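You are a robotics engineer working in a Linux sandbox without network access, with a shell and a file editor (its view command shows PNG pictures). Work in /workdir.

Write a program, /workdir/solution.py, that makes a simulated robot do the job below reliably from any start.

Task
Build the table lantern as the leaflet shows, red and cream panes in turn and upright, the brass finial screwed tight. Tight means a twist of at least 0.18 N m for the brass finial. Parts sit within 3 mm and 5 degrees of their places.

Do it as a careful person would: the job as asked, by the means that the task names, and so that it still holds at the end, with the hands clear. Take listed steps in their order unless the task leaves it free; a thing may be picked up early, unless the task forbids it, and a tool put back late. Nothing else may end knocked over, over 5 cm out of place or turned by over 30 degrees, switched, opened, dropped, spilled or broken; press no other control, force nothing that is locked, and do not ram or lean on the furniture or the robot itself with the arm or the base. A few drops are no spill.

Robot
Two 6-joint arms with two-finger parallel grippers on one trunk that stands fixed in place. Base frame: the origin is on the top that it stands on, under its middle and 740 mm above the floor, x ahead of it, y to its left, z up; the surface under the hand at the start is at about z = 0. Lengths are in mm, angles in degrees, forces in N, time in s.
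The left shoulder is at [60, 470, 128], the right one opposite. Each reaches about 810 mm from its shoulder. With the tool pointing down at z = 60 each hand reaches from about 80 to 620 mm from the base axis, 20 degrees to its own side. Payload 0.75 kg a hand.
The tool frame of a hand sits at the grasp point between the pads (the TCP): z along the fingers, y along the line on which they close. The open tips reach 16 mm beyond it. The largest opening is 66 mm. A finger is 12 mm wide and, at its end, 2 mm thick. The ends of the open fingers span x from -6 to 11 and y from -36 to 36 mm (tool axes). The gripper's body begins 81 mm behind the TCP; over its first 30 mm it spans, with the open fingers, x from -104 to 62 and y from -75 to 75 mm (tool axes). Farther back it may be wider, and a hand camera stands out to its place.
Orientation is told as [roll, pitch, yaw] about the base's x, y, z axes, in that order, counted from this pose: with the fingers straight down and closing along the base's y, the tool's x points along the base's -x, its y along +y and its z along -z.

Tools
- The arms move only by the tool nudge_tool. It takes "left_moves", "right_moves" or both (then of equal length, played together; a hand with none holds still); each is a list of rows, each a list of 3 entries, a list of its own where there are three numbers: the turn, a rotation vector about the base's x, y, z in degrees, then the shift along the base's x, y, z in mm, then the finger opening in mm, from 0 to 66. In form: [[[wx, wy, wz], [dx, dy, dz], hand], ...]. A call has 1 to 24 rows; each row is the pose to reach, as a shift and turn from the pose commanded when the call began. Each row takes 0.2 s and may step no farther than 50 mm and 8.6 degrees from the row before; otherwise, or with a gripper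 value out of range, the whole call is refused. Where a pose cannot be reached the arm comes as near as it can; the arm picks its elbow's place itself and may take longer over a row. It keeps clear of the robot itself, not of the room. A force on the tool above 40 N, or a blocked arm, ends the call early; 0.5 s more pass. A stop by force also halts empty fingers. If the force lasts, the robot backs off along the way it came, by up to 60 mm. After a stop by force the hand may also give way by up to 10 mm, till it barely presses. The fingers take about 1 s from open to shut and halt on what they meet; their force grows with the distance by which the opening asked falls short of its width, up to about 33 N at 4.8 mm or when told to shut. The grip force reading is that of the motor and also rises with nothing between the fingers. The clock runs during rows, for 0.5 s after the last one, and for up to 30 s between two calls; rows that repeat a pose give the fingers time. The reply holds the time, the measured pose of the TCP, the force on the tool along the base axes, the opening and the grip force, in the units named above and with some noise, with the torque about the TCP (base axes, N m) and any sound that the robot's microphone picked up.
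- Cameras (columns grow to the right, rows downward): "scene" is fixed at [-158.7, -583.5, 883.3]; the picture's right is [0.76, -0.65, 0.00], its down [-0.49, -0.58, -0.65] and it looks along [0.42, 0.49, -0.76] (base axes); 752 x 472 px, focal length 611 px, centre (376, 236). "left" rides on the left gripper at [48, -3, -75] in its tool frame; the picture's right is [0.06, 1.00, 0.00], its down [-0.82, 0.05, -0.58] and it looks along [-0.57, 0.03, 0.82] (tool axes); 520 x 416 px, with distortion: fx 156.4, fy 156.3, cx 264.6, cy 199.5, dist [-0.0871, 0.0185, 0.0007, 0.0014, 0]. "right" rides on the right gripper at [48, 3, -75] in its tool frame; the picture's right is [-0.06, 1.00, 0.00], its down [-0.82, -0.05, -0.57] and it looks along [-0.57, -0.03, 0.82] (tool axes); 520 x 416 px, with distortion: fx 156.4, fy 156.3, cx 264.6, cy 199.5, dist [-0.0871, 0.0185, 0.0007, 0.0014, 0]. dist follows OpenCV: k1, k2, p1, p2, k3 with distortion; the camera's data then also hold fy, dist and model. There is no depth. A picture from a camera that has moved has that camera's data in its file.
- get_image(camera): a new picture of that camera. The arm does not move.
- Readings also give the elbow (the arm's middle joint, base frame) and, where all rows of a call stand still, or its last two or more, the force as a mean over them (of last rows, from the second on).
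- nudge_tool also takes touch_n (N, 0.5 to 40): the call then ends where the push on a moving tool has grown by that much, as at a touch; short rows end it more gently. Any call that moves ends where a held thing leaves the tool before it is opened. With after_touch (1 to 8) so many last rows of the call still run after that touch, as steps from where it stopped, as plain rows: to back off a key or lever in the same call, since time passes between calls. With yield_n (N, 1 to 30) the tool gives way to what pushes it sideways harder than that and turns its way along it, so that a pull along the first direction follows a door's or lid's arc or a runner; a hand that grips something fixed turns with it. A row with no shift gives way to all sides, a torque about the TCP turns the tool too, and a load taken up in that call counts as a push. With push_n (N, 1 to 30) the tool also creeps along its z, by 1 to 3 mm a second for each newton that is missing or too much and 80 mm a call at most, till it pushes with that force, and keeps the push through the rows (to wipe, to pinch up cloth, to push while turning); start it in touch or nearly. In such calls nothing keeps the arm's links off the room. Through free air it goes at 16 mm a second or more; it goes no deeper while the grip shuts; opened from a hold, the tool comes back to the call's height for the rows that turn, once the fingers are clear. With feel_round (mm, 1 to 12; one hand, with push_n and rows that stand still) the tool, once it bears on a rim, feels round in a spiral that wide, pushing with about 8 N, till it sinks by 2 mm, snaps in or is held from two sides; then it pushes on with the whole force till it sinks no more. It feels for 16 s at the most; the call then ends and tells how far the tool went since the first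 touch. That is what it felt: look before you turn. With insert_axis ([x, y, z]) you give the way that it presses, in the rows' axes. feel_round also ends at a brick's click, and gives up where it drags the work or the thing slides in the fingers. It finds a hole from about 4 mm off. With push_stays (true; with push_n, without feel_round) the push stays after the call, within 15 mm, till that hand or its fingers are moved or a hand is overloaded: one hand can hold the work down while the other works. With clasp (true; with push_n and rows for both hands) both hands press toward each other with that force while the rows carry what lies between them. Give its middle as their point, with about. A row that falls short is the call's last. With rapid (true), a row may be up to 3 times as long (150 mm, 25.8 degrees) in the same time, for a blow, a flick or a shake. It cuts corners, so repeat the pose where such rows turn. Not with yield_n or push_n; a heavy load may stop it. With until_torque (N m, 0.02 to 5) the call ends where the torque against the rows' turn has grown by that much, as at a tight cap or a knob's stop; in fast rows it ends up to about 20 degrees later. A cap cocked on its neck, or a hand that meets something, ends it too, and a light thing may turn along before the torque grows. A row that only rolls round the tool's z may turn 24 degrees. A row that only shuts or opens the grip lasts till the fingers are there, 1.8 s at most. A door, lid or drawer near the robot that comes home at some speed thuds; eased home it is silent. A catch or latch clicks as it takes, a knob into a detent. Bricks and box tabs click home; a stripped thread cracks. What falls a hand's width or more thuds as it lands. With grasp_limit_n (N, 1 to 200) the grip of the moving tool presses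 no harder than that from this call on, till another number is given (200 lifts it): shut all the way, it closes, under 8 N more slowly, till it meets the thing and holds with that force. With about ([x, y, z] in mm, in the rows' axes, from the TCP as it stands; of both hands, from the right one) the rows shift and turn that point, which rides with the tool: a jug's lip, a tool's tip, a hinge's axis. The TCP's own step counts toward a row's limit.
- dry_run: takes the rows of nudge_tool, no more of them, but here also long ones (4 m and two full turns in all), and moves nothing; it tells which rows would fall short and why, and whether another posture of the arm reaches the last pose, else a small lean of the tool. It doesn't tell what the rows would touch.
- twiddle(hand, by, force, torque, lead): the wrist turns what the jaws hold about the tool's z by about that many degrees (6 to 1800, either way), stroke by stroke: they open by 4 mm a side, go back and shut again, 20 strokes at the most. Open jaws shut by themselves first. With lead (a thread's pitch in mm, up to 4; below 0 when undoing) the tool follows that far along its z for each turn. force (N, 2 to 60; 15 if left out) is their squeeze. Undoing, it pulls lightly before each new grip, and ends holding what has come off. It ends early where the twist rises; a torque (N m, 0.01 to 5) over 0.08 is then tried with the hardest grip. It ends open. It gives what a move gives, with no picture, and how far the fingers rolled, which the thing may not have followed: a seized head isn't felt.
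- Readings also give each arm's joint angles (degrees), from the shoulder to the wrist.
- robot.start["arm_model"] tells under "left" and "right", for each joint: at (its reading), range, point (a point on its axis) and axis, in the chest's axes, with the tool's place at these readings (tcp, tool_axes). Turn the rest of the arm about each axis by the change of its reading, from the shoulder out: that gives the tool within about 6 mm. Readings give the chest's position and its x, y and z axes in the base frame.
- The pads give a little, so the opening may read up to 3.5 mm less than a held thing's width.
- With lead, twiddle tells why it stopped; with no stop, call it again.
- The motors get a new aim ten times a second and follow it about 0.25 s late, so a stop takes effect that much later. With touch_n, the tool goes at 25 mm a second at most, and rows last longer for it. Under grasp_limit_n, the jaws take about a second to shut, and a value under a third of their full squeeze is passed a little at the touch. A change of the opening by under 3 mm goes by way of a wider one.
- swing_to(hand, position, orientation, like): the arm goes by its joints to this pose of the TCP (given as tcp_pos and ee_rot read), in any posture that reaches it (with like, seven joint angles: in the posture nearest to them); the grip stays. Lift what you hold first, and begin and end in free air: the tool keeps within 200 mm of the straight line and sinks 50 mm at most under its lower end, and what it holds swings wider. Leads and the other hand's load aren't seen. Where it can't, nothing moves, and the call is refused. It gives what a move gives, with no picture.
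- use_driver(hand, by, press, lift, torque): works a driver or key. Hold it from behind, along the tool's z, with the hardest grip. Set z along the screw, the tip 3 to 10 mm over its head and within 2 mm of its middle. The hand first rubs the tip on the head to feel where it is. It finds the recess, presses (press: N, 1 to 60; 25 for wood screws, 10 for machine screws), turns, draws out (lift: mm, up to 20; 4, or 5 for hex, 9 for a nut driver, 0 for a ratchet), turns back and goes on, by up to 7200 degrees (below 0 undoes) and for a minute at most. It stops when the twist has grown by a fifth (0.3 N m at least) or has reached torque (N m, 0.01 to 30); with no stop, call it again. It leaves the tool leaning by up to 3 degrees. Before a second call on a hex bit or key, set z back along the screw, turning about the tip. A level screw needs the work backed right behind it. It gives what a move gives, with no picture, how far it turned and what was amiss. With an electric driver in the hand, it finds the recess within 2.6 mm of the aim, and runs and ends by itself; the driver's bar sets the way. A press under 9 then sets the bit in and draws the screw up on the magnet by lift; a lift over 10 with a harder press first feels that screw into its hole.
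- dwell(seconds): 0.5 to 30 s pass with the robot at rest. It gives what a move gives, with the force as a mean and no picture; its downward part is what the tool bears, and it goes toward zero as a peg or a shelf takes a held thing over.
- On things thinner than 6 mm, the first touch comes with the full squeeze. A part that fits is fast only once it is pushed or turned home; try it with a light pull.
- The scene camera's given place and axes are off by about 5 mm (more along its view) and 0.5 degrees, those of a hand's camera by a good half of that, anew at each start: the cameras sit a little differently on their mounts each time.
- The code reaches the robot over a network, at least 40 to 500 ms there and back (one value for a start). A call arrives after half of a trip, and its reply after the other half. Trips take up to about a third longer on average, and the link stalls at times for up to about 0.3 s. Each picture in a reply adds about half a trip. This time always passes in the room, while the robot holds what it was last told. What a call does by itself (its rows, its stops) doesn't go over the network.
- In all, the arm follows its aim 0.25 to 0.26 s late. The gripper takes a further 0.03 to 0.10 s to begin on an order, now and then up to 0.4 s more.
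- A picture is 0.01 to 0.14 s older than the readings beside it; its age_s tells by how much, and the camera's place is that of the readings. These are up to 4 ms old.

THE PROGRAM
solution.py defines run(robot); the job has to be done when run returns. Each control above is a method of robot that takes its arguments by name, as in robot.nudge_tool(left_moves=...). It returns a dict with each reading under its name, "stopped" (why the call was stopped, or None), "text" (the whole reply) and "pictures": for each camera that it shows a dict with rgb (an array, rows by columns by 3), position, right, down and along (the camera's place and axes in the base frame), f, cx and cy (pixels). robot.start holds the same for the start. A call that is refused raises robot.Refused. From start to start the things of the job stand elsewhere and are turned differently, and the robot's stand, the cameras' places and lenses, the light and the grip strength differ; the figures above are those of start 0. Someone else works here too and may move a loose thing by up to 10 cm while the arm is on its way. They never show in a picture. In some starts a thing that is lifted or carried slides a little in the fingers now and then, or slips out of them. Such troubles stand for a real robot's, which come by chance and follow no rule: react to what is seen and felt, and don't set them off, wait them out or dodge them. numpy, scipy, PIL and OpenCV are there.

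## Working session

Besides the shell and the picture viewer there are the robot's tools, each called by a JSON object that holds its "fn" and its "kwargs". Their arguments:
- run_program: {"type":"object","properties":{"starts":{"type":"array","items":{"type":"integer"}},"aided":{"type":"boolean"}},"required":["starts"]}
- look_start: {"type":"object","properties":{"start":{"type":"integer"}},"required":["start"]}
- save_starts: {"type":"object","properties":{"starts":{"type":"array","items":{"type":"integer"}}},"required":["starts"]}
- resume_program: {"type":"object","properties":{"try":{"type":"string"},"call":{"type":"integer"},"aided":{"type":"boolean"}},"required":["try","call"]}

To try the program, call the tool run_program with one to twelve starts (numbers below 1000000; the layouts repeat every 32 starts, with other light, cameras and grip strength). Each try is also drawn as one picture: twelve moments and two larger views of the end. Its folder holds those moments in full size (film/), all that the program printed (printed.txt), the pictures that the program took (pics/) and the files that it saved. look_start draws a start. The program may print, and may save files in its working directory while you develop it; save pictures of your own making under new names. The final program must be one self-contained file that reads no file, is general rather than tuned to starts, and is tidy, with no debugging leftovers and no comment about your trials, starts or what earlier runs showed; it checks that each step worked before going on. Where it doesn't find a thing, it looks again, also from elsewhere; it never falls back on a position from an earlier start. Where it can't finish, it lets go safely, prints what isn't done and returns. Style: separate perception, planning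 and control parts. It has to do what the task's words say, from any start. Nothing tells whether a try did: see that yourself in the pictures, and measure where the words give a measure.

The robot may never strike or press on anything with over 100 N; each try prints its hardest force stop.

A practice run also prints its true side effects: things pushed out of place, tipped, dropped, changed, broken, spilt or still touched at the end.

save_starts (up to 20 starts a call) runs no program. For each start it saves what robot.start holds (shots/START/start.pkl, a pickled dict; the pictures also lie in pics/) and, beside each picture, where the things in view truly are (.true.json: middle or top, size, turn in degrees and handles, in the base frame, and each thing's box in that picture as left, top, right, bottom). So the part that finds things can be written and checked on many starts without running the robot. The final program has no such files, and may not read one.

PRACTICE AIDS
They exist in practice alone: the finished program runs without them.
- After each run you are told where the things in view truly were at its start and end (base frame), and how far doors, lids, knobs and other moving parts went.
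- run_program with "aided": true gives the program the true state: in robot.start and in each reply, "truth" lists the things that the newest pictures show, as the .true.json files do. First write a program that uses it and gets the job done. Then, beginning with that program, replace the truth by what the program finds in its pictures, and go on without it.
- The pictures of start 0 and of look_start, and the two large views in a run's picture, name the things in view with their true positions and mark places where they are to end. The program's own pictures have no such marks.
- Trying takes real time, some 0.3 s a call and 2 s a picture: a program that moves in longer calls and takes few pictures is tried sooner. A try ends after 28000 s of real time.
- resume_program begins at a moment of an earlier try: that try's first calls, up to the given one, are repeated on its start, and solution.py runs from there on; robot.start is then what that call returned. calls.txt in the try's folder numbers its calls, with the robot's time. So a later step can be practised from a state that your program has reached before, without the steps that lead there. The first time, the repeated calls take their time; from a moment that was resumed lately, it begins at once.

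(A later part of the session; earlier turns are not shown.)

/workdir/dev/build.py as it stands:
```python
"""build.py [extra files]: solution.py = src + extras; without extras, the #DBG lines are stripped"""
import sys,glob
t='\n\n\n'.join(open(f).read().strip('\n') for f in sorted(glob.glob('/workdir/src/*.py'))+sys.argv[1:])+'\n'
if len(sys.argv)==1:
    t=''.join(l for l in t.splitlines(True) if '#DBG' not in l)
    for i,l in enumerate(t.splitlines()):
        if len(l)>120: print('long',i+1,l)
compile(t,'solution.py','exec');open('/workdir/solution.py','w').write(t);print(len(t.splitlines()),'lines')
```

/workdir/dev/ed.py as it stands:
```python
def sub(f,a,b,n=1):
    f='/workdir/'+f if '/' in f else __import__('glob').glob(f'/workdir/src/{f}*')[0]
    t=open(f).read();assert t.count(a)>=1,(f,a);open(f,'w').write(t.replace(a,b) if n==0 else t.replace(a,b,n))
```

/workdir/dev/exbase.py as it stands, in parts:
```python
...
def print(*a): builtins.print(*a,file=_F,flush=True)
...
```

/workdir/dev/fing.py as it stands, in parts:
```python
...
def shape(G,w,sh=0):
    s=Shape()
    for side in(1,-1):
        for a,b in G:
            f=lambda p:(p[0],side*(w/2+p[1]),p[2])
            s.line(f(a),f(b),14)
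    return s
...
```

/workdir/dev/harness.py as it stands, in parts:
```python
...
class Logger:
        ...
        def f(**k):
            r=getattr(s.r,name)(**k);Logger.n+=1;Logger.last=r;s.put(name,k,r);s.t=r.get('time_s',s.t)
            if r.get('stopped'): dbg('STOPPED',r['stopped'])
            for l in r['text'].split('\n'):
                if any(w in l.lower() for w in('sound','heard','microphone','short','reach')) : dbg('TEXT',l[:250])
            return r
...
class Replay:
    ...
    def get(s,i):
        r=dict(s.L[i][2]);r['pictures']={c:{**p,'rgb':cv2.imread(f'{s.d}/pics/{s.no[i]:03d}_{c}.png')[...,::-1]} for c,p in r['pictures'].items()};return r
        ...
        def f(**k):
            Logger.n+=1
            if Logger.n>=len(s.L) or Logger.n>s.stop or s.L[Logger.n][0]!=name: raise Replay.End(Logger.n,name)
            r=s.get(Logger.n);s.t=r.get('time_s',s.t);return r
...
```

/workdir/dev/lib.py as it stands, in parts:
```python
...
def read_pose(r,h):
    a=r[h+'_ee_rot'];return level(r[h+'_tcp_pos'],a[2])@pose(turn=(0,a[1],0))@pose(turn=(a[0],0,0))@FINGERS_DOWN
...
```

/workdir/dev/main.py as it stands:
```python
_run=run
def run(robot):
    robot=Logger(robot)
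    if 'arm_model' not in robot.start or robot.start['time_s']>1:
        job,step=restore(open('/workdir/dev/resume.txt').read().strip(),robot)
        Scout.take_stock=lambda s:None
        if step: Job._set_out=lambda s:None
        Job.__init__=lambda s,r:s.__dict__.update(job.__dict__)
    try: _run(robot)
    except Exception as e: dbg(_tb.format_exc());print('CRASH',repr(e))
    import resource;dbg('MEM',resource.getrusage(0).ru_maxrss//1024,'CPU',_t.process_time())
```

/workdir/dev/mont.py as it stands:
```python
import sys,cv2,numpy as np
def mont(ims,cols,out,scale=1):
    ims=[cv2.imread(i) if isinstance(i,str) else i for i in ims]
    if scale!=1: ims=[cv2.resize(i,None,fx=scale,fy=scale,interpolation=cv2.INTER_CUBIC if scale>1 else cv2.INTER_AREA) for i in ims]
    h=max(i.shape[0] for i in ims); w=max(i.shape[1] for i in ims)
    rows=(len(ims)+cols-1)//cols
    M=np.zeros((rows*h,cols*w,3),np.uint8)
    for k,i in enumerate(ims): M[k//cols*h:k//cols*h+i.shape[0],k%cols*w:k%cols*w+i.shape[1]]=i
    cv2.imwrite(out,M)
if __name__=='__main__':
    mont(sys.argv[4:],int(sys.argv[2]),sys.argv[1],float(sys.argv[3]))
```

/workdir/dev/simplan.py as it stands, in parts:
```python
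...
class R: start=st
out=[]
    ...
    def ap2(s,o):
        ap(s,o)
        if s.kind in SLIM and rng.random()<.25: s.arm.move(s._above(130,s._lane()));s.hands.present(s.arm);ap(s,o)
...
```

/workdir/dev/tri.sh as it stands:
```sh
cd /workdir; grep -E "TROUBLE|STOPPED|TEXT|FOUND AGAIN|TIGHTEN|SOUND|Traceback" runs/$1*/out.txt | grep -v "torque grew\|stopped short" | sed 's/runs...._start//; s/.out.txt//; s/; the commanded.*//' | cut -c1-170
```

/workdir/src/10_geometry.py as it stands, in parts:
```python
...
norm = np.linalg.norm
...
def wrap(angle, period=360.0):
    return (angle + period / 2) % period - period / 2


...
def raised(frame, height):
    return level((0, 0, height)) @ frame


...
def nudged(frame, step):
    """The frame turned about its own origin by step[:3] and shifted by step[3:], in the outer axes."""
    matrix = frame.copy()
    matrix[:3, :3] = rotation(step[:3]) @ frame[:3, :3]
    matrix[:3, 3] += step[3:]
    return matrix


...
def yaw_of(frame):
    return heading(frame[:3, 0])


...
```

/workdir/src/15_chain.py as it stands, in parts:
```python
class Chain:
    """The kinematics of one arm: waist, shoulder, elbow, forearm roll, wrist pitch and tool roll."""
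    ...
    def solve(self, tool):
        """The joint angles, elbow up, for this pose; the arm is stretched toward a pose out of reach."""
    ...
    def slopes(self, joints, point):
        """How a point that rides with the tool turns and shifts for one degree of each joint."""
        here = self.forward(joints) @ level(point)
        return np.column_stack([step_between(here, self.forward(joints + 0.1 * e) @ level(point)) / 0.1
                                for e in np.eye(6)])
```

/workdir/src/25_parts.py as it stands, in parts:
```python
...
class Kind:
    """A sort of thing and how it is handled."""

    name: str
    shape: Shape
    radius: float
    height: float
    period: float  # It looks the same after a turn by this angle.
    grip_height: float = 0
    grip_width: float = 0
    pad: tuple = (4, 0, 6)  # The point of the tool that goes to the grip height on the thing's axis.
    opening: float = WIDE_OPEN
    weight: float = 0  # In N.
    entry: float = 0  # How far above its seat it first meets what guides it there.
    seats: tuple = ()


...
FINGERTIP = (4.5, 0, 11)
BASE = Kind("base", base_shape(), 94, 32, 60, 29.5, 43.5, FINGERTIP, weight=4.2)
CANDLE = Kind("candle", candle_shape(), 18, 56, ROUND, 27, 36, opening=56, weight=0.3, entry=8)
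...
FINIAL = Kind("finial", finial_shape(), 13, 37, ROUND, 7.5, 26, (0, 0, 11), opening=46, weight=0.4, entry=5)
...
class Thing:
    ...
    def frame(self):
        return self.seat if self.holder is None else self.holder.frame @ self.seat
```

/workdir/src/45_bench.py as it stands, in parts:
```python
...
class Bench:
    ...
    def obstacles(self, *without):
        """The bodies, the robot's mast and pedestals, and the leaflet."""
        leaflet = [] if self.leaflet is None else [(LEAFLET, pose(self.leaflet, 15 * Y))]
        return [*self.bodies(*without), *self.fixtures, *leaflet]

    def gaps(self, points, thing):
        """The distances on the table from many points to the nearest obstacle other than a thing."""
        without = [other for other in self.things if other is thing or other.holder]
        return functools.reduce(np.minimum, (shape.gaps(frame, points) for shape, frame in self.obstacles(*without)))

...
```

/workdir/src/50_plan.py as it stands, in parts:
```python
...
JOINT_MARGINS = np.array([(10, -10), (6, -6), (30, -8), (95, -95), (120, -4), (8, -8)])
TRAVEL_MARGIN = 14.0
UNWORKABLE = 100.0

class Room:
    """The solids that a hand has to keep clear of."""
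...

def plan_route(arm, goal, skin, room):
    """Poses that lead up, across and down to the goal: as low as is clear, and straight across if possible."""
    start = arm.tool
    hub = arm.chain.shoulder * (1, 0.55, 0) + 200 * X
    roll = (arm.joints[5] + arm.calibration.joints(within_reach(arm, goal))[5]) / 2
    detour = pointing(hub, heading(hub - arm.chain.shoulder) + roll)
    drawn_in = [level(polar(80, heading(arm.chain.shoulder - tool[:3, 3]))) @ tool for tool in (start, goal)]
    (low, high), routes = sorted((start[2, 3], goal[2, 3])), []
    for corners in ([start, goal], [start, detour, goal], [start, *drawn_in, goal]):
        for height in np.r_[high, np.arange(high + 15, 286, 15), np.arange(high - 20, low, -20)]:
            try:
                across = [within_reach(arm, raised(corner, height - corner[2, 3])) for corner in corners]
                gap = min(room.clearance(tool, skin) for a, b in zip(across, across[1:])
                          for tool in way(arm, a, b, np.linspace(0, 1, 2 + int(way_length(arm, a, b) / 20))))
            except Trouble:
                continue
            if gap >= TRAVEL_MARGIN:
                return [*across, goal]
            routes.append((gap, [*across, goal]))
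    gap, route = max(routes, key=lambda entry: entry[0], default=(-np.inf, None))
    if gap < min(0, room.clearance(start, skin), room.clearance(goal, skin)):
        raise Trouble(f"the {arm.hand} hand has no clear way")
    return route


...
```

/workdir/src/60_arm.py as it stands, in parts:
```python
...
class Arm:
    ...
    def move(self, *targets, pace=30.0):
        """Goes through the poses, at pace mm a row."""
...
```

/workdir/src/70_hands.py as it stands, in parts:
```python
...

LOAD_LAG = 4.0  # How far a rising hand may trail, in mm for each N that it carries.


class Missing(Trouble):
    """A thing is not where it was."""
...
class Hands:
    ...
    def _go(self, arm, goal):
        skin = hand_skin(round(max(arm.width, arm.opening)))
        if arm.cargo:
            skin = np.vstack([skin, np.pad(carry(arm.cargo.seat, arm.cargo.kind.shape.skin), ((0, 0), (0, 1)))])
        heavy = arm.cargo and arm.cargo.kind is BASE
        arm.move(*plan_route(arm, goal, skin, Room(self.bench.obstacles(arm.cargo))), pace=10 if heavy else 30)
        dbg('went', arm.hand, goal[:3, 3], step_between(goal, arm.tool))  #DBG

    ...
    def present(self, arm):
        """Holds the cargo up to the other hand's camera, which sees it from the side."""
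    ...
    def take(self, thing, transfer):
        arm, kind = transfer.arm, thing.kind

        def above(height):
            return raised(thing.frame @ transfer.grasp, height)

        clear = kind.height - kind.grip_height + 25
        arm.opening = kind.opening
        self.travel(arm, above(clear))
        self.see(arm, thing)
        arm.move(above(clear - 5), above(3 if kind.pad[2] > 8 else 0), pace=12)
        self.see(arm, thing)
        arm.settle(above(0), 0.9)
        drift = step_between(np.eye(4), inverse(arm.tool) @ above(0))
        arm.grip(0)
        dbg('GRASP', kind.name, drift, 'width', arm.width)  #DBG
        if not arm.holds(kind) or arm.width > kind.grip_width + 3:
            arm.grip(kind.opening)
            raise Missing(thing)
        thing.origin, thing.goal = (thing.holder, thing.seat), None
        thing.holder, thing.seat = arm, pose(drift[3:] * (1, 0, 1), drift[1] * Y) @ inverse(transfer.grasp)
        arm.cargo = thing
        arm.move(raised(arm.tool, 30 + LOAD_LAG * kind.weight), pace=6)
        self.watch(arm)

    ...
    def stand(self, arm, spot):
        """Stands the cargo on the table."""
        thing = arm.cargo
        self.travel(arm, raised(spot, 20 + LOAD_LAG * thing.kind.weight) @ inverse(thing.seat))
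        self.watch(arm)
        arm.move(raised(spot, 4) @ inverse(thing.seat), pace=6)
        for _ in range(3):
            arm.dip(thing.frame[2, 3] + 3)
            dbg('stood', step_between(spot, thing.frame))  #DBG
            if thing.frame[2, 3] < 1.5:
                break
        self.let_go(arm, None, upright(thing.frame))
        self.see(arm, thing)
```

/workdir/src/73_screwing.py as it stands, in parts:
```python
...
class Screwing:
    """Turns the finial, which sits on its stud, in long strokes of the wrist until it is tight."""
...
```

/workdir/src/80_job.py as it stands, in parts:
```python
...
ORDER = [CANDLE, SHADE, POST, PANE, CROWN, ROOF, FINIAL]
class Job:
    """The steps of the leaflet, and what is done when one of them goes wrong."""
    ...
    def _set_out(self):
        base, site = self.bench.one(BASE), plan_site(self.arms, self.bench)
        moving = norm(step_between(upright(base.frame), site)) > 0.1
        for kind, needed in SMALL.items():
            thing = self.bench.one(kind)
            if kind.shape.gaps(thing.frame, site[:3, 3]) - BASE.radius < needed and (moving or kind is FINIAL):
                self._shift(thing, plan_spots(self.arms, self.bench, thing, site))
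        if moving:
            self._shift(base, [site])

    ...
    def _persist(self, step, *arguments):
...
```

```bash
cd /workdir; bash dev/tri.sh 022; grep -vE "examine|  spot|settle" runs/022_start145/out.txt | cut -c1-170 | sed -n '22,75p'
```

```text
138:#625 t1324 TIGHTEN [0.   0.07 0.04 0.19 0.29 0.27] 24.5
139:#62 t144 STOPPED stopped in row 5 (left hand): the held thing left the tool
139:#75 t172 FOUND AGAIN base [239.62 -20.72]
139:#664 t1239 TIGHTEN [0.   0.13 0.14 0.18 0.2  0.26 0.3 ] 24.4
140:#705 t1287 TIGHTEN [0.   0.14 0.19 0.2  0.18 0.25 0.3 ] 25.0
141:#635 t1150 TIGHTEN [0.   0.1  0.2  0.17 0.12 0.16 0.22 0.29] 24.4
142:#640 t1268 TIGHTEN [0.   0.11 0.23 0.17 0.32] 24.5
143:#462 t802 TROUBLE the crown frame is not where it was
143:#471 t818 FOUND AGAIN crown frame [230.92 387.38]
143:#641 t1111 TIGHTEN [0.   0.14 0.14 0.17 0.22 0.14 0.06 0.14 0.24 0.37] 24.4
144:#615 t1061 TIGHTEN [0.   0.08 0.05 0.05 0.06 0.01 0.05 0.   0.03 0.05 0.05 0.03 0.07 0.08 0.02 0.05 0.04 0.02 0.05] 24.9
144:#642 t1111 TIGHTEN [0.   0.13 0.2  0.32] 24.4
145:#68 t173 STOPPED stopped in row 9 (right hand): the arm was blocked
145:#87 t210 STOPPED stopped in row 9 (right hand): the arm was blocked
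145:#106 t246 STOPPED stopped in row 8 (right hand): the arm was blocked
145:#125 t283 STOPPED stopped in row 10 (right hand): the arm was blocked
145:#143 t318 STOPPED stopped in row 9 (right hand): the arm was blocked
145:#163 t356 STOPPED stopped in row 10 (right hand): the arm was blocked
146:#462 t802 TROUBLE the roof is not where it was
146:#471 t819 FOUND AGAIN roof [ 350.44 -122.9 ]
146:#611 t1067 TIGHTEN [0.   0.1  0.19 0.24 0.2  0.16 0.15 0.22 0.33] 24.5
147:#635 t1233 TIGHTEN [0.   0.12 0.14 0.19 0.26 0.29] 24.8
#43 t104 went left [204.7   21.03 150.  ] [ 0.1   0.03 -0.17 -0.9   0.57  0.5 ]
#44 t104 cal 0.78 [207.31   4.85   2.64]
#45 t109 went left [176.75  19.33 145.  ] [ 0.43  0.    0.01  0.04  0.01 -3.7 ]
#46 t109 cal 0.79 [194.21  14.88  -0.01]
#48 t116 went left [201.64  28.47 145.  ] [ 0.1  -0.06 -0.09  1.01  0.59  0.01]
#49 t116 cal 0.79 [191.39  14.75  -0.21]
#51 t124 went left [299.9 446.6 240. ] [-0.08 -0.1  -0.02 -0.24 -0.27  1.07]
#53 t131 went right [190.76  15.01 150.  ] [ 0.12  0.04  0.18 -1.09  0.21 -0.21]
#54 t131 cal 0.81 [204.67  20.78   0.16]
#55 t136 went right [215.64   7.52 145.  ] [-0.23  0.17  0.03 -0.46 -0.57 -1.37]
#56 t136 cal 0.81 [204.46  20.73   0.07]
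#58 t143 went right [188.62  14.72 145.  ] [ 0.11 -0.1  -0.21  0.25 -0.26 -0.38]
#59 t143 cal 0.8 [204.63  20.66  -0.28]
#59 t143 waists [-1.72  0.07]
#59 t143 leaflet 4.85
#59 t143 redness [0.09 0.21 0.21 0.86 0.83 0.96]
#59 t143 CHECKPOINT 0
#59 t143 SHIFT base [210. -20.] right 0.74 0.0
#60 t159 went right [204.33  23.84  68.  ] [-0.08  0.17 -0.17  0.61 -0.15 -0.19]
#61 t159 track base 0.8 281 [ 0.03 -0.02  0.94  0.72  0.65  0.3 ]
#63 t162 track base 0.78 255 [ 0.05 -0.02 -0.01  0.15 -0.12 -0.14]
#65 t166 GRASP base [ 0.11 -0.57 -0.3   0.12 -0.61 -0.26] width 43.8
#67 t170 held base [0.78 0.8  0.8  0.8  0.8 ] 226 [ 0.11  0.09 -0.24  0.64 -0.1  -0.01]
#68 t173 STOPPED stopped in row 9 (right hand): the arm was blocked; the commanded pose is now the measured one
#68 t173 TROUBLE the right arm stopped short: stopped in row 9 (right hand): the arm was blocked; the commanded pose is now the measured one
#71 t181 went right [205.08  25.1   77.02] [ 0.3  -0.24  0.15  0.76  0.93  1.8 ]
#72 t181 held base [0.18 0.8  0.8  0.8  0.8 ] 228 [ 0.76 -5.28 -0.71  0.18 -0.23  0.6 ]
#74 t187 stood [-0.41  0.08  0.1  -0.15 -0.5   0.41]
#78 t192 track base 0.8 272 [ 0.07  0.   -0.01  0.1   0.28  0.25]
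#78 t192 SHIFT base [210. -20.] right 0.74 0.0
#79 t195 went right [205.08  24.1   68.25] [-0.16  0.07  0.02 -0.02 -0.7  -1.24]
#80 t195 track base 0.8 272 [-0.   -0.01 -0.03  0.11 -0.07 -0.16]
#82 t198 track base 0.78 252 [ 0.05 -0.03 -0.    0.13 -0.11  0.34]
#84 t203 GRASP base [ 0.11 -0.31  0.05 -0.65 -0.09 -0.95] width 43.8
#86 t206 held base [0.79 0.79 0.79 0.79 0.79] 226 [ 0.08 -0.06  0.07  0.04 -0.09  0.2 ]
#87 t210 STOPPED stopped in row 9 (right hand): the arm was blocked; the commanded pose is now the measured one
#87 t210 TROUBLE the right arm stopped short: stopped in row 9 (right hand): the arm was blocked; the commanded pose is now the measured one
#90 t217 went right [205.24  23.37  76.55] [ 0.38 -0.11  0.09 -0.2   1.67  1.77]
#91 t217 held base [0.19 0.8  0.8  0.8  0.8 ] 227 [ 0.64 -4.8  -0.67  0.1  -0.18  0.9 ]
#93 t223 stood [-0.31  0.11 -0.09 -0.26 -1.23  0.59]
#97 t228 track base 0.81 273 [ 0.05  0.01 -0.05 -0.    0.33  0.04]
#97 t228 SHIFT base [210. -20.] right 0.74 0.0
#98 t232 went right [205.08  23.05  68.04] [-0.13  0.06 -0.1   0.38 -0.95 -0.64]
#99 t232 track base 0.79 281 [-0.01 -0.    0.   -0.1   0.07  0.14]
#101 t235 track base 0.79 256 [ 0.06 -0.03 -0.    0.26 -0.    0.06]
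#103 t239 GRASP base [ 0.09 -0.29  0.1   0.15  0.18 -0.45] width 43.8
#105 t243 held base [0.8  0.81 0.81 0.81 0.81] 226 [ 0.15 -0.17  0.12 -0.   -0.13 -0.04]
#106 t246 STOPPED stopped in row 8 (right hand): the arm was blocked; the commanded pose is now the measured one
#106 t246 TROUBLE the right arm stopped short: stopped in row 8 (right hand): the arm was blocked; the commanded pose is now the measured one
#109 t253 went right [205.12  23.33  76.8 ] [ 0.57 -0.19 -0.12 -0.09  1.8   3.32]
#110 t253 held base [0.2 0.8 0.8 0.8 0.8] 227 [ 0.58 -4.7  -0.46  0.14 -0.18  0.7 ]
#112 t259 stood [-0.52  0.09 -0.01  0.31 -0.84  0.37]
#116 t265 track base 0.81 274 [ 0.06  0.02 -0.09 -0.28 -0.26 -0.06]
#116 t265 SHIFT base [210. -20.] right 0.74 0.0
```

View /workdir/runs/022_start145/film.png

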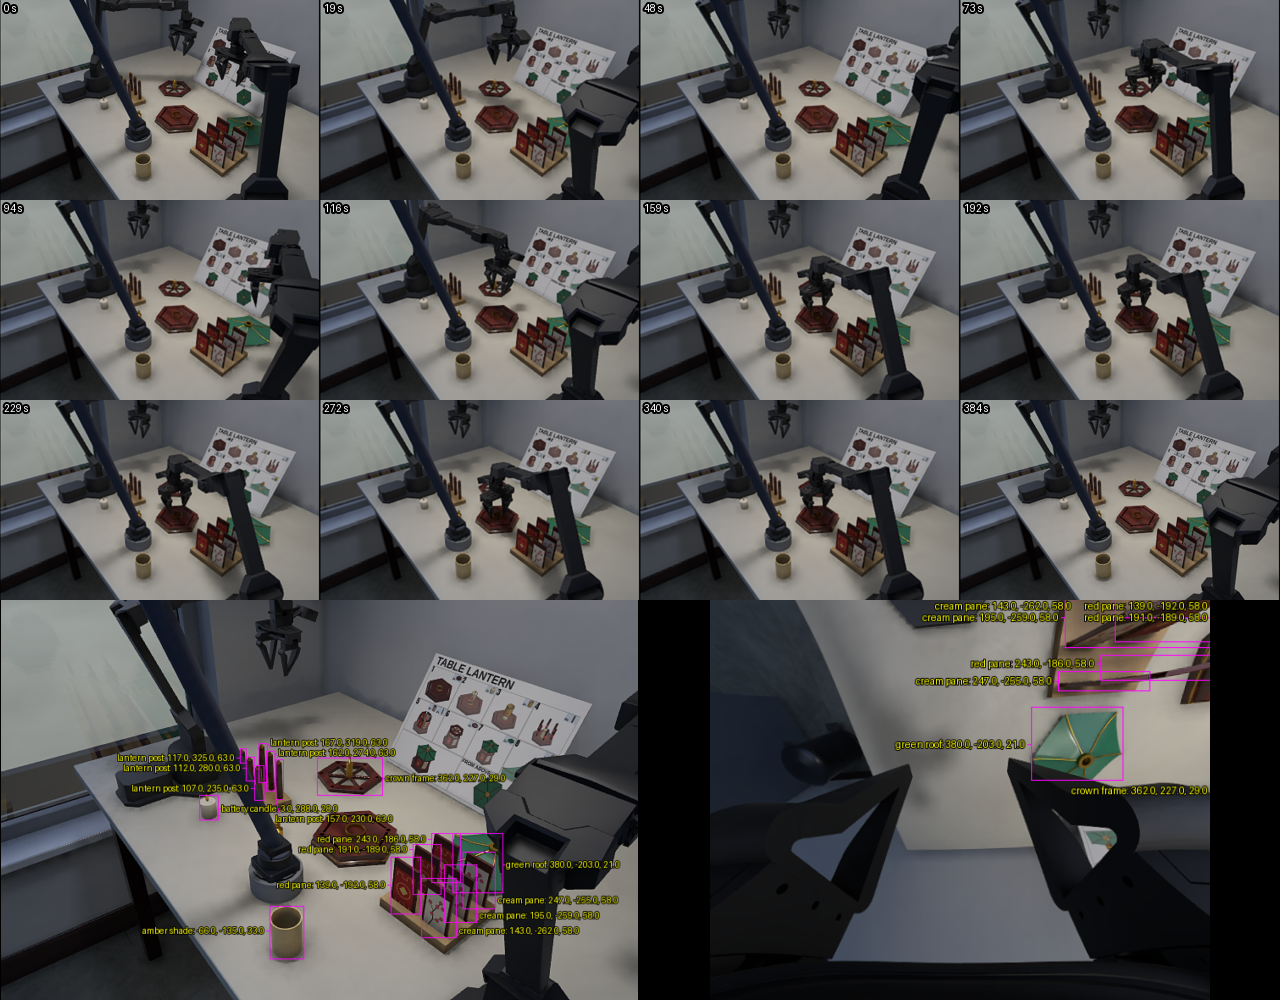

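```bash
cd /workdir/dev; cat > lag.py <<'E'
from lib import *
import re
def aims(R):
    """commanded pose after each call"""
    A={'left':None,'right':None};out=[]
    for name,k,r in R.L:
        if name=='swing_to':
            h=k['hand'];A[h]=read_pose({h+'_ee_rot':k['orientation'],h+'_tcp_pos':k['position']},h)
        rows=None
        if name=='nudge_tool':
            h='left' if 'left_moves' in k else 'right'
            if A[h] is not None:
                rows=[nudged(A[h],np.r_[a,b]) for a,b,c in k[h+'_moves']];A[h]=None if r['stopped'] else rows[-1]
        out.append(rows)
    return out
if __name__=='__main__':
  for d in sorted(glob.glob('/workdir/runs/022*')+glob.glob('/workdir/runs/021_start13[34]')):
    R=Replay(d.split('/')[-1]);A=aims(R)
    for l in [l for l in open(d+'/out.txt') if 'GRASP base' in l][:2]:
        n=int(l.split()[0][1:]);h='left' if 'left_moves' in R.L[n][1] else 'right';c=Chain(R.start,h);q0=c.solve(read_pose(R.L[n][2],h))
        for m in(n+1,n+3):
            if R.L[m][0]!='nudge_tool' or not A[m]: continue
            r=R.L[m][2];P=read_pose(r,h);q=c.solve(P)
            print(d[-3:],m,h,'moved',(q-q0)[:3],'lead-meas',(c.solve(A[m][-2])-q)[[0,1,2,4]],'rest-meas',(c.solve(A[m][-1])-q)[[1,2]],'mm',(A[m][-2]-P)[:3,3],'lev',c.slopes(q,20*Z)[5,1:3],r[h+'_ft_force'],bool(r['stopped']));q0=q
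            if r['stopped']: print(np.array([c.solve(a)[1]-q[1] for a in A[m]]))
E
python lag.py | cut -c1-220
```

```text
133 57 right moved [ 0.01 -3.01 -4.06] lead-meas [-0.01 -2.81 -0.74 -0.12] rest-meas [-1.28 -0.26] mm [ 1.77  3.73 31.39] lev [-9.68 -5.41] [-2.2, -7.2, -1.5] True
[-1.87 -2.14 -2.39 -2.61 -2.72 -2.78 -2.81 -2.81 -2.81 -1.28]
133 82 right moved [-0.   -0.17 -3.74] lead-meas [ 0.   -5.67 -1.    0.15] rest-meas [-4.15 -0.52] mm [ 3.61  5.83 60.17] lev [-9.59 -5.18] [2.9, 8.2, -11.0] False
133 84 right moved [-0.91 -0.83  5.6 ] lead-meas [ -5.86 -17.36  21.02 -10.18] rest-meas [-16.8   20.55] mm [-66.77 -22.26  48.51] lev [-9.34 -4.97] [-8.6, -14.1, -3.5] True
[ -8.13 -11.88 -15.21 -16.92 -17.81 -18.25 -17.36 -17.36 -17.36 -16.8 ]
134 69 left moved [ 0.01 -0.08 -3.36] lead-meas [-0.01 -6.02 -0.74  0.06] rest-meas [-4.57 -0.26] mm [ 3.04 -6.42 59.34] lev [-9.12 -5.14] [7.7, -14.0, -9.3] False
134 71 left moved [10.21 -4.52 10.99] lead-meas [ 0.06 -6.41 -0.19  0.08] rest-meas [-5.03 -0.66] mm [ 1.03 -6.82 56.62] lev [-8.62 -4.92] [5.0, -15.4, -12.9] False
138 56 left moved [-0.03 -3.21 -4.45] lead-meas [ 0.03 -4.02 -0.87  0.2 ] rest-meas [-2.75 -0.4 ] mm [ 1.63 -4.5  36.52] lev [-7.91 -5.03] [2.9, -4.2, -8.2] False
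138 58 left moved [ 3.49  2.32 -4.34] lead-meas [-0.16 -1.16 -0.83  0.03] rest-meas [-1.01 -1.07] mm [ 2.67 -3.72 13.81] lev [-8.18 -5.12] [-2.0, 4.5, -6.0] False
139 57 left moved [ 0.01 -3.42 -3.98] lead-meas [-0.01 -3.81 -1.26  0.28] rest-meas [-2.54 -0.8 ] mm [ 2.91 -6.2  36.44] lev [-7.8  -4.88] [-0.3, -0.3, -9.9] False
139 59 left moved [  4.15  10.67 -18.17] lead-meas [-0.04 -1.87  0.09 -0.24] rest-meas [-1.01 -1.41] mm [ 0.74 -1.24 16.02] lev [-8.79 -5.1 ] [-4.2, 12.3, -10.5] False
140 99 left moved [-0.07 -3.65 -3.92] lead-meas [ 0.07 -3.67 -1.26  0.3 ] rest-meas [-2.44 -0.8 ] mm [ 3.81 -5.73 34.37] lev [-7.56 -4.9 ] [-0.9, 0.5, -9.5] False
140 101 left moved [ 9.66  3.13 -5.27] lead-meas [-0.33 -1.19 -0.93  0.38] rest-meas [-0.98 -1.27] mm [ 3.59 -2.78 14.1 ] lev [-7.9  -4.99] [-4.7, 9.4, -9.6] False
141 69 left moved [ 0.11 -3.32 -4.47] lead-meas [-0.11 -3.89 -0.8   0.14] rest-meas [-2.61 -0.34] mm [ 3.14 -4.02 34.87] lev [-7.87 -4.89] [1.6, -4.7, -8.2] False
141 71 left moved [ 4.72  2.4  -2.1 ] lead-meas [ 0.05 -0.81 -0.58  0.03] rest-meas [-2.12 -1.04] mm [ 0.29 -3.63  9.44] lev [-8.06 -4.9 ] [-2.0, 4.5, -9.9] False
142 55 left moved [-0.01 -3.81 -3.92] lead-meas [ 0.01 -3.46 -1.29  0.43] rest-meas [-2.24 -0.84] mm [ 3.82 -5.32 32.53] lev [-7.46 -4.81] [2.6, -4.3, -6.1] False
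142 57 left moved [ 6.19  4.12 -6.93] lead-meas [-0.24 -1.47 -0.34 -0.38] rest-meas [-1.17 -0.84] mm [ 3.84 -2.24 13.36] lev [-7.87 -4.89] [-3.1, 7.0, -9.2] False
143 69 left moved [-0.08 -3.65 -4.02] lead-meas [ 0.08 -3.69 -1.17  0.17] rest-meas [-2.47 -0.71] mm [ 2.12 -6.33 33.82] lev [-7.48 -4.91] [-1.6, 0.4, -10.7] False
143 71 left moved [  3.42   9.54 -15.64] lead-meas [ 0.   -1.73 -0.08 -0.24] rest-meas [-0.93 -1.44] mm [ 0.62 -1.95 15.05] lev [-8.41 -5.1 ] [-3.9, 11.2, -10.1] False
144 57 left moved [-0.07 -3.36 -4.43] lead-meas [ 0.07 -3.85 -0.85  0.01] rest-meas [-2.59 -0.39] mm [ 1.98 -5.24 34.66] lev [-7.8  -4.92] [2.6, -4.3, -8.1] False
144 59 left moved [  7.29   8.9  -15.18] lead-meas [-0.49 -1.65 -0.19 -0.17] rest-meas [-0.95 -1.39] mm [ 4.29 -0.92 15.37] lev [-8.67 -5.12] [-3.1, 11.0, -9.6] False
145 66 right moved [-0.04 -0.07 -4.88] lead-meas [ 0.04 -6.7  -1.2   0.1 ] rest-meas [-5.26 -0.73] mm [ 2.78  7.84 66.93] lev [-8.94 -4.9 ] [0.5, 4.2, -14.0] False
145 68 right moved [ 0.9  -0.66  6.38] lead-meas [  1.53 -12.74   7.4   -4.51] rest-meas [-11.38   6.94] mm [  9.23 -12.02  71.76] lev [-8.57 -4.57] [-2.9, -10.2, -4.5] True
[ -3.93  -4.06  -4.13  -4.16  -5.34  -6.47  -7.58  -8.66  -9.71 -10.74 -11.75 -12.29 -12.59 -12.74 -12.74 -12.74 -12.74 -11.38]
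145 85 right moved [-0.03 -0.4  -4.86] lead-meas [ 0.03 -6.42 -1.15  0.5 ] rest-meas [-4.98 -0.68] mm [ 2.12  6.16 64.02] lev [-8.96 -4.96] [4.1, 19.0, -10.4] False
145 87 right moved [ 0.9  -0.56  6.63] lead-meas [  1.43 -12.41   6.9   -3.72] rest-meas [-11.06   6.44] mm [  7.96 -12.43  71.3 ] lev [-8.57 -4.6 ] [-3.2, -11.1, -4.6] True
[ -3.97  -4.08  -4.13  -5.26  -6.35  -7.42  -8.46  -9.48 -10.47 -11.45 -11.98 -12.27 -12.41 -12.41 -12.41 -12.41 -11.06]
146 66 left moved [-0.02 -4.41 -4.28] lead-meas [ 0.02 -3.14 -0.93  0.23] rest-meas [-2.09 -0.49] mm [ 3.25 -4.85 24.67] lev [-6.35 -4.7 ] [3.5, -5.0, -6.8] False
146 68 left moved [10.12  0.06 -0.48] lead-meas [-0.43 -0.58 -1.29  0.12] rest-meas [-0.5 -1.4] mm [ 5.24 -5.54  9.98] lev [-6.4  -4.75] [-1.8, 7.5, -8.8] False
147 54 left moved [ 0.02 -3.28 -4.44] lead-meas [-0.02 -3.94 -0.85  0.15] rest-meas [-2.66 -0.39] mm [ 1.98 -4.88 35.64] lev [-7.9  -4.93] [3.5, -7.2, -7.5] False
147 56 left moved [  6.26   6.72 -11.54] lead-meas [-0.15 -1.6  -0.24 -0.25] rest-meas [-1.08 -1.13] mm [ 2.38 -2.19 14.92] lev [-8.52 -5.05] [-4.0, 10.6, -10.1] False
```

```bash
cd /workdir/dev; cat simplan.py
```

```text
from lib import *
import lib
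LAY=pickle.load(open('dev/lay.pkl','rb'));st=pickle.load(open('shots/0/start.pkl','rb'))
class R: start=st
out=[]
def d(*a):
    if a[0]=='ADD': out.append(f'{a[1][:2]}{a[4][0].upper()}{a[6]:.0f}'+(f'({a[5]:.0f})' if a[5]>5 else ''))
    if a[0]=='SHIFT': out.append(f'>{a[1][:2]}{a[3][0].upper()}{a[5]:.0f}{a[2].astype(int)}')
    if a[0]=='TROUBLE': raise Lost('TROUBLE '+str(a[1]))
lib.dbg=d
def mv(s,*t,pace=30):
    r=np.array(s._route(t,pace));lo,hi=s.chain.limits.T
    if (r<lo).any() or (r>hi).any() or np.abs(np.diff(r,axis=0)).max()>20: out.append('LIMIT!')
    s.joints=r[-1]
Arm.move=mv;Arm.settle=lambda s,t,*a,**k:mv(s,t);Arm.dip=lambda s,d,keep_pressing=0:mv(s,raised(s.tool,-min(d,4.5) if not(d==5 and s.cargo and s.cargo.kind in COVERS and abs(s.cargo.frame[2,3]-SEATS[s.cargo.kind][0][2,3])<2) else 0))
lib.truth=lib.checkpoint=lambda *a:None;Bench.track=Bench.has_stayed=lambda *a,**k:True;Arm.look=Arm.relax=Hands.overview=Bench.track_side=lambda *s:None
def ra(s): s.aim_known=True
def gr(s,o): s.opening=o;s.width=o or 6
Arm.grip=gr;Hands.see=Hands.watch=lambda *a:None;Arm.holds=lambda *a:True;Arm.reset_aim=ra;Scout.take_stock=lambda s:None
def stroke(s): s.arm.grip(46);s.hands.rise(s.arm,35);return True
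Screwing._stroke=stroke;Screwing._tighten=lambda s:0.3
if len(sys.argv)>4:
    ap=Fitting._approach
    def ap2(s,o):
        ap(s,o)
        if s.kind in SLIM and rng.random()<.25: s.arm.move(s._above(130,s._lane()));s.hands.present(s.arm);ap(s,o)
    Fitting._approach=ap2
rng=np.random.default_rng(int(sys.argv[3]))
for s in range(int(sys.argv[1]),int(sys.argv[2])):
    t=time.time();j=Job(R);out.clear()
    while True:
        f=rng.uniform((-50,-330),(LAY[s]['base'][0]+230,540));j.bench.things=[];fill(j.bench,LAY[s],f)
        if min(o.kind.shape.gaps(o.frame,np.r_[f,0]) for o in j.bench.loose() if o.kind is not FINIAL)>28 and norm(f)>90 and min(norm(f-[60,y]) for y in(470,-470))>160: break
    try: j.carry_out();[j.hands.park(a) for a in j.arms];ok=True
    except (Trouble,Lost) as e: out.append(str(e));ok=False
    print(s,f.astype(int),*[o for o in out if not ok or '(' in o or '>' in o or '!' in o],f'{time.time()-t:.0f}s',flush=True)
```

```bash
cd /workdir; cat > dev/e.py <<'E'
from ed import sub
sub('70_','''LOAD_LAG = 4.0  # How far a rising hand may trail, in mm for each N that it carries.


''','')
sub('70_','raised(arm.tool, 30 + LOAD_LAG * kind.weight), pace=6','raised(arm.tool, kind.lift), pace=6')
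sub('70_','raised(spot, 20 + LOAD_LAG * thing.kind.weight) @','raised(spot, min(thing.kind.lift, 20)) @')
sub('70_','''        heavy = arm.cargo and arm.cargo.kind is BASE
        arm.move(*plan_route(arm, goal, skin, Room(self.bench.obstacles(arm.cargo))), pace=10 if heavy else 30)
''','''        margin, pace = (4, 10) if arm.cargo and arm.cargo.kind is BASE else (14, 30)
        arm.move(*plan_route(arm, goal, skin, Room(self.bench.obstacles(arm.cargo)), margin), pace=pace)
''')
sub('50_','TRAVEL_MARGIN = 14.0\n','')
sub('50_','def plan_route(arm, goal, skin, room):','def plan_route(arm, goal, skin, room, margin):')
sub('50_','TRAVEL_MARGIN','margin')
sub('25_','''    entry: float = 0 ''','''    lift: float = 30  # How far it is raised at first. A stretched arm can do little more than slide the base.
    entry: float = 0 ''')
sub('25_','weight=4.2)','weight=4.2, lift=12)')
sub('dev/simplan.py','''    s.joints=r[-1]''','''    if s.cargo and s.cargo.kind is BASE and len(t)>1:
        F=[x@s.cargo.seat for x in t];out.append(f'(h{max(f[2,3] for f in F):.0f} n{len(t)} r{norm((F[0][:3,3]-s.chain.shoulder)[:2]):.0f}>{norm((F[-1][:3,3]-s.chain.shoulder)[:2]):.0f} turn{wrap(yaw_of(F[-1])-yaw_of(F[0])):.0f})')
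    s.joints=r[-1]''')
sub('dev/simplan.py','''def ap2(s,o):
        ap(s,o)''','''def ap2(s,o,a):
        ap(s,o,a)''')
sub('dev/simplan.py','present(s.arm);ap(s,o)','present(s.arm);ap(s,o,a)')
sub('dev/simplan.py','rng=np','if os.environ.get("B"): ORDER.clear();Screwing.finish=Job._inspect=lambda s:None;Job.screwing=property(lambda s:Screwing(0,0,0),lambda s,v:None)\nrng=np')
E
cd dev; python e.py; cd ..; (B=1 python dev/simplan.py 0 16 1 > /tmp/a.txt & B=1 python dev/simplan.py 16 32 1 > /tmp/b.txt; wait); cat /tmp/a.txt /tmp/b.txt
```

```text
0 [230 496] >baL0[220 -20] (h12 n3 r489>515 turn-20) 1s
1 [131  38] >fiL0[ 40 200] >baL0[190  10] (h12 n3 r422>478 turn60) 1s
2 [ 279 -306] >shL0[ 40 200] >baL0[200  10] (h12 n3 r392>481 turn-90) 1s
3 [396 138] >baR0[210 -10] (h12 n3 r539>484 turn40) 1s
4 [127  64] >fiR0[  60 -200] >baL0[210 -10] (h12 n3 r407>503 turn40) 1s
5 [  65 -101] >baR0[240 -20] (h12 n3 r546>485 turn-20) 1s
6 [402 -86] >baL0[210 -10] (h12 n3 r511>503 turn40) 1s
7 [213 523] >baL0[210 -10] (h12 n3 r448>503 turn40) 0s
8 [239 -89] >baL0[200  90] (h12 n3 r353>405 turn20) 0s
9 [282 468] >baL0[210  10] (h12 n3 r453>484 turn90) 0s
10 [-28 129] >baL0[210  20] (h12 n3 r438>474 turn70) 0s
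11 [ 203 -275] >baL0[230 -20] (h12 n3 r435>518 turn40) 0s
12 [326 411] >caR10[ 400 -280] >baL0[210  30] (h12 n3 r429>465 turn70) 1s
13 [ 270 -103] >baL0[180  60] (h12 n3 r438>427 turn20) 0s
14 [429 113] >fiL0[440 220] >baL0[260  60] (h12 n3 r421>456 turn40) 1s
15 [367 419] >baL0[200 -10] (h12 n3 r432>500 turn40) 0s
16 [110  38] >fiR20[ 320 -340] >baL0[210 -20] (h12 n3 r423>512 turn40) 1s
17 [364  26] >baR0[190 -30] (h12 n3 r516>459 turn-20) 1s
18 [ 252 -306] >baL0[180 120] (h12 n3 r361>370 turn40) 1s
19 [110  64] >fiR0[ 300 -360] >baL0[210 -10] (h12 n3 r435>503 turn40) 1s
20 [  72 -101] >baL0[210  20] (h12 n3 r518>474 turn-10) 1s
21 [223 523] >baL0[190 -10] (h12 n3 r438>497 turn40) 1s
22 [236 -89] >fiR15[ 320 -340] >baL0[210 -20] (h12 n3 r448>512 turn40) 1s
23 [327 345] >shR0[ 440 -300] >baL0[210 -10] (h12 n3 r418>503 turn-80) 1s
24 [280 468] >caR0[  40 -200] >baL0[210 -20] (h12 n3 r434>512 turn40) 1s
25 [-30 129] >baR0[210 -20] (h12 n3 r495>474 turn-20) 1s
26 [328 411] >baL0[230 -20] (h12 n3 r519>518 turn40) 1s
27 [441 113] >baL0[150 110] (h12 n3 r391>371 turn-100) 1s
28 [341 354] >shL0[ 40 200] >baL0[200 -10] (h12 n3 r411>500 turn40) 1s
29 [  40 -259] >baL0[210  40] (h12 n3 r374>455 turn10) 0s
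30 [467  80] >baL0[210  10] (h12 n3 r431>484 turn30) 1s
31 [388 -84] >baL0[210 -10] (h12 n3 r446>503 turn40) 1s
```

```bash
cd /workdir; cat > dev/e.py <<'E'
from ed import sub
sub('80_','''            if kind.shape.gaps(thing.frame, site[:3, 3]) - BASE.radius < needed and (moving or kind is FINIAL):
''','''            gaps = kind.shape.gaps(thing.frame, np.linspace(base.frame[:3, 3], site[:3, 3], 8)) - BASE.radius
            if (gaps[-1] < needed or gaps.min() < 8) and (moving or kind is FINIAL):
''')
E
cd dev; python e.py; cd ..; for s in 2 3 4 5 6 7; do (B=1 python dev/simplan.py 0 16 $s > /tmp/a.txt & B=1 python dev/simplan.py 16 32 1$s > /tmp/b.txt; wait); cat /tmp/a.txt /tmp/b.txt | grep -v "(h12 n3"; done; awk -F'[# ]' '$2>=560' runs/022_start144/out.txt | grep -E "STROKE|TRUE|TIGHT|STOP" | cut -c1-170
```

```text
#567 t989 STROKE 317.88 0.01 [209.59 -21.78 178.77] [  0.46   0.56 163.43]
#567 t989   TRUE [206.0, -25.0, 182.0] [164.0, 201.0] tilt 0 yaw 39.0 mine [209.89 -21.13 182.33] -35.4
#581 t1013 STOPPED stopped in row 7 (left hand): the torque grew by the amount asked; the commanded pose is now the measured one
#581 t1013 STROKE 65.99 -0.0 [209.71 -21.63 178.85] [  0.49   0.55 162.56]
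#581 t1013   TRUE [207.0, -25.0, 182.0] [164.0, 201.0] tilt 0 yaw -26.0 mine [209.7  -21.09 181.52] -35.29
#615 t1061 TIGHTEN [0.   0.08 0.05 0.05 0.06 0.01 0.05 0.   0.03 0.05 0.05 0.03 0.07 0.08 0.02 0.05 0.04 0.02 0.05] 24.9
#615 t1061   TRUE [206.0, -22.0, 184.0] [166.0, 203.0] tilt 0 yaw -79.0 mine [209.32 -20.18 181.24] -34.34
#625 t1080 STOPPED stopped in row 24 (left hand): the torque grew by the amount asked; the commanded pose is now the measured one
#625 t1080 STROKE 299.45 -0.06 [209.7  -22.18 180.76] [  0.04   0.37 162.5 ]
#625 t1080   TRUE [206.0, -25.0, 182.0] [163.0, 200.0] tilt 0 yaw -14.0 mine [209.55 -20.81 181.39] -34.48
#642 t1111 TIGHTEN [0.   0.13 0.2  0.32] 24.4
#642 t1111   TRUE [206.0, -23.0, 182.0] [163.0, 200.0] tilt 0 yaw -24.0 mine [209.35 -20.39 180.6 ] -34.43
#649 t1119   TRUE [206.0, -24.0, 141.0] [120.0, 163.0] tilt 0 yaw -110.0 mine [210.03 -20.99 141.95] 9.97
#650 t1119   TRUE [206.0, -23.0, 181.0] [162.0, 200.0] tilt 0 yaw -18.0 mine [209.62 -21.16 180.34] -34.81
```

```bash
cd /workdir; cat > dev/e.py <<'E'
from ed import sub
sub('80_','''        self._persist(self._set_out)
''','''        with contextlib.suppress(Trouble):  # The lantern may also be built where the base stands.
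            self._persist(self._set_out)
''')
E
cd dev; python e.py; cd ..; python dev/build.py dev/harness.py dev/main.py
```

```text
2094 lines
```

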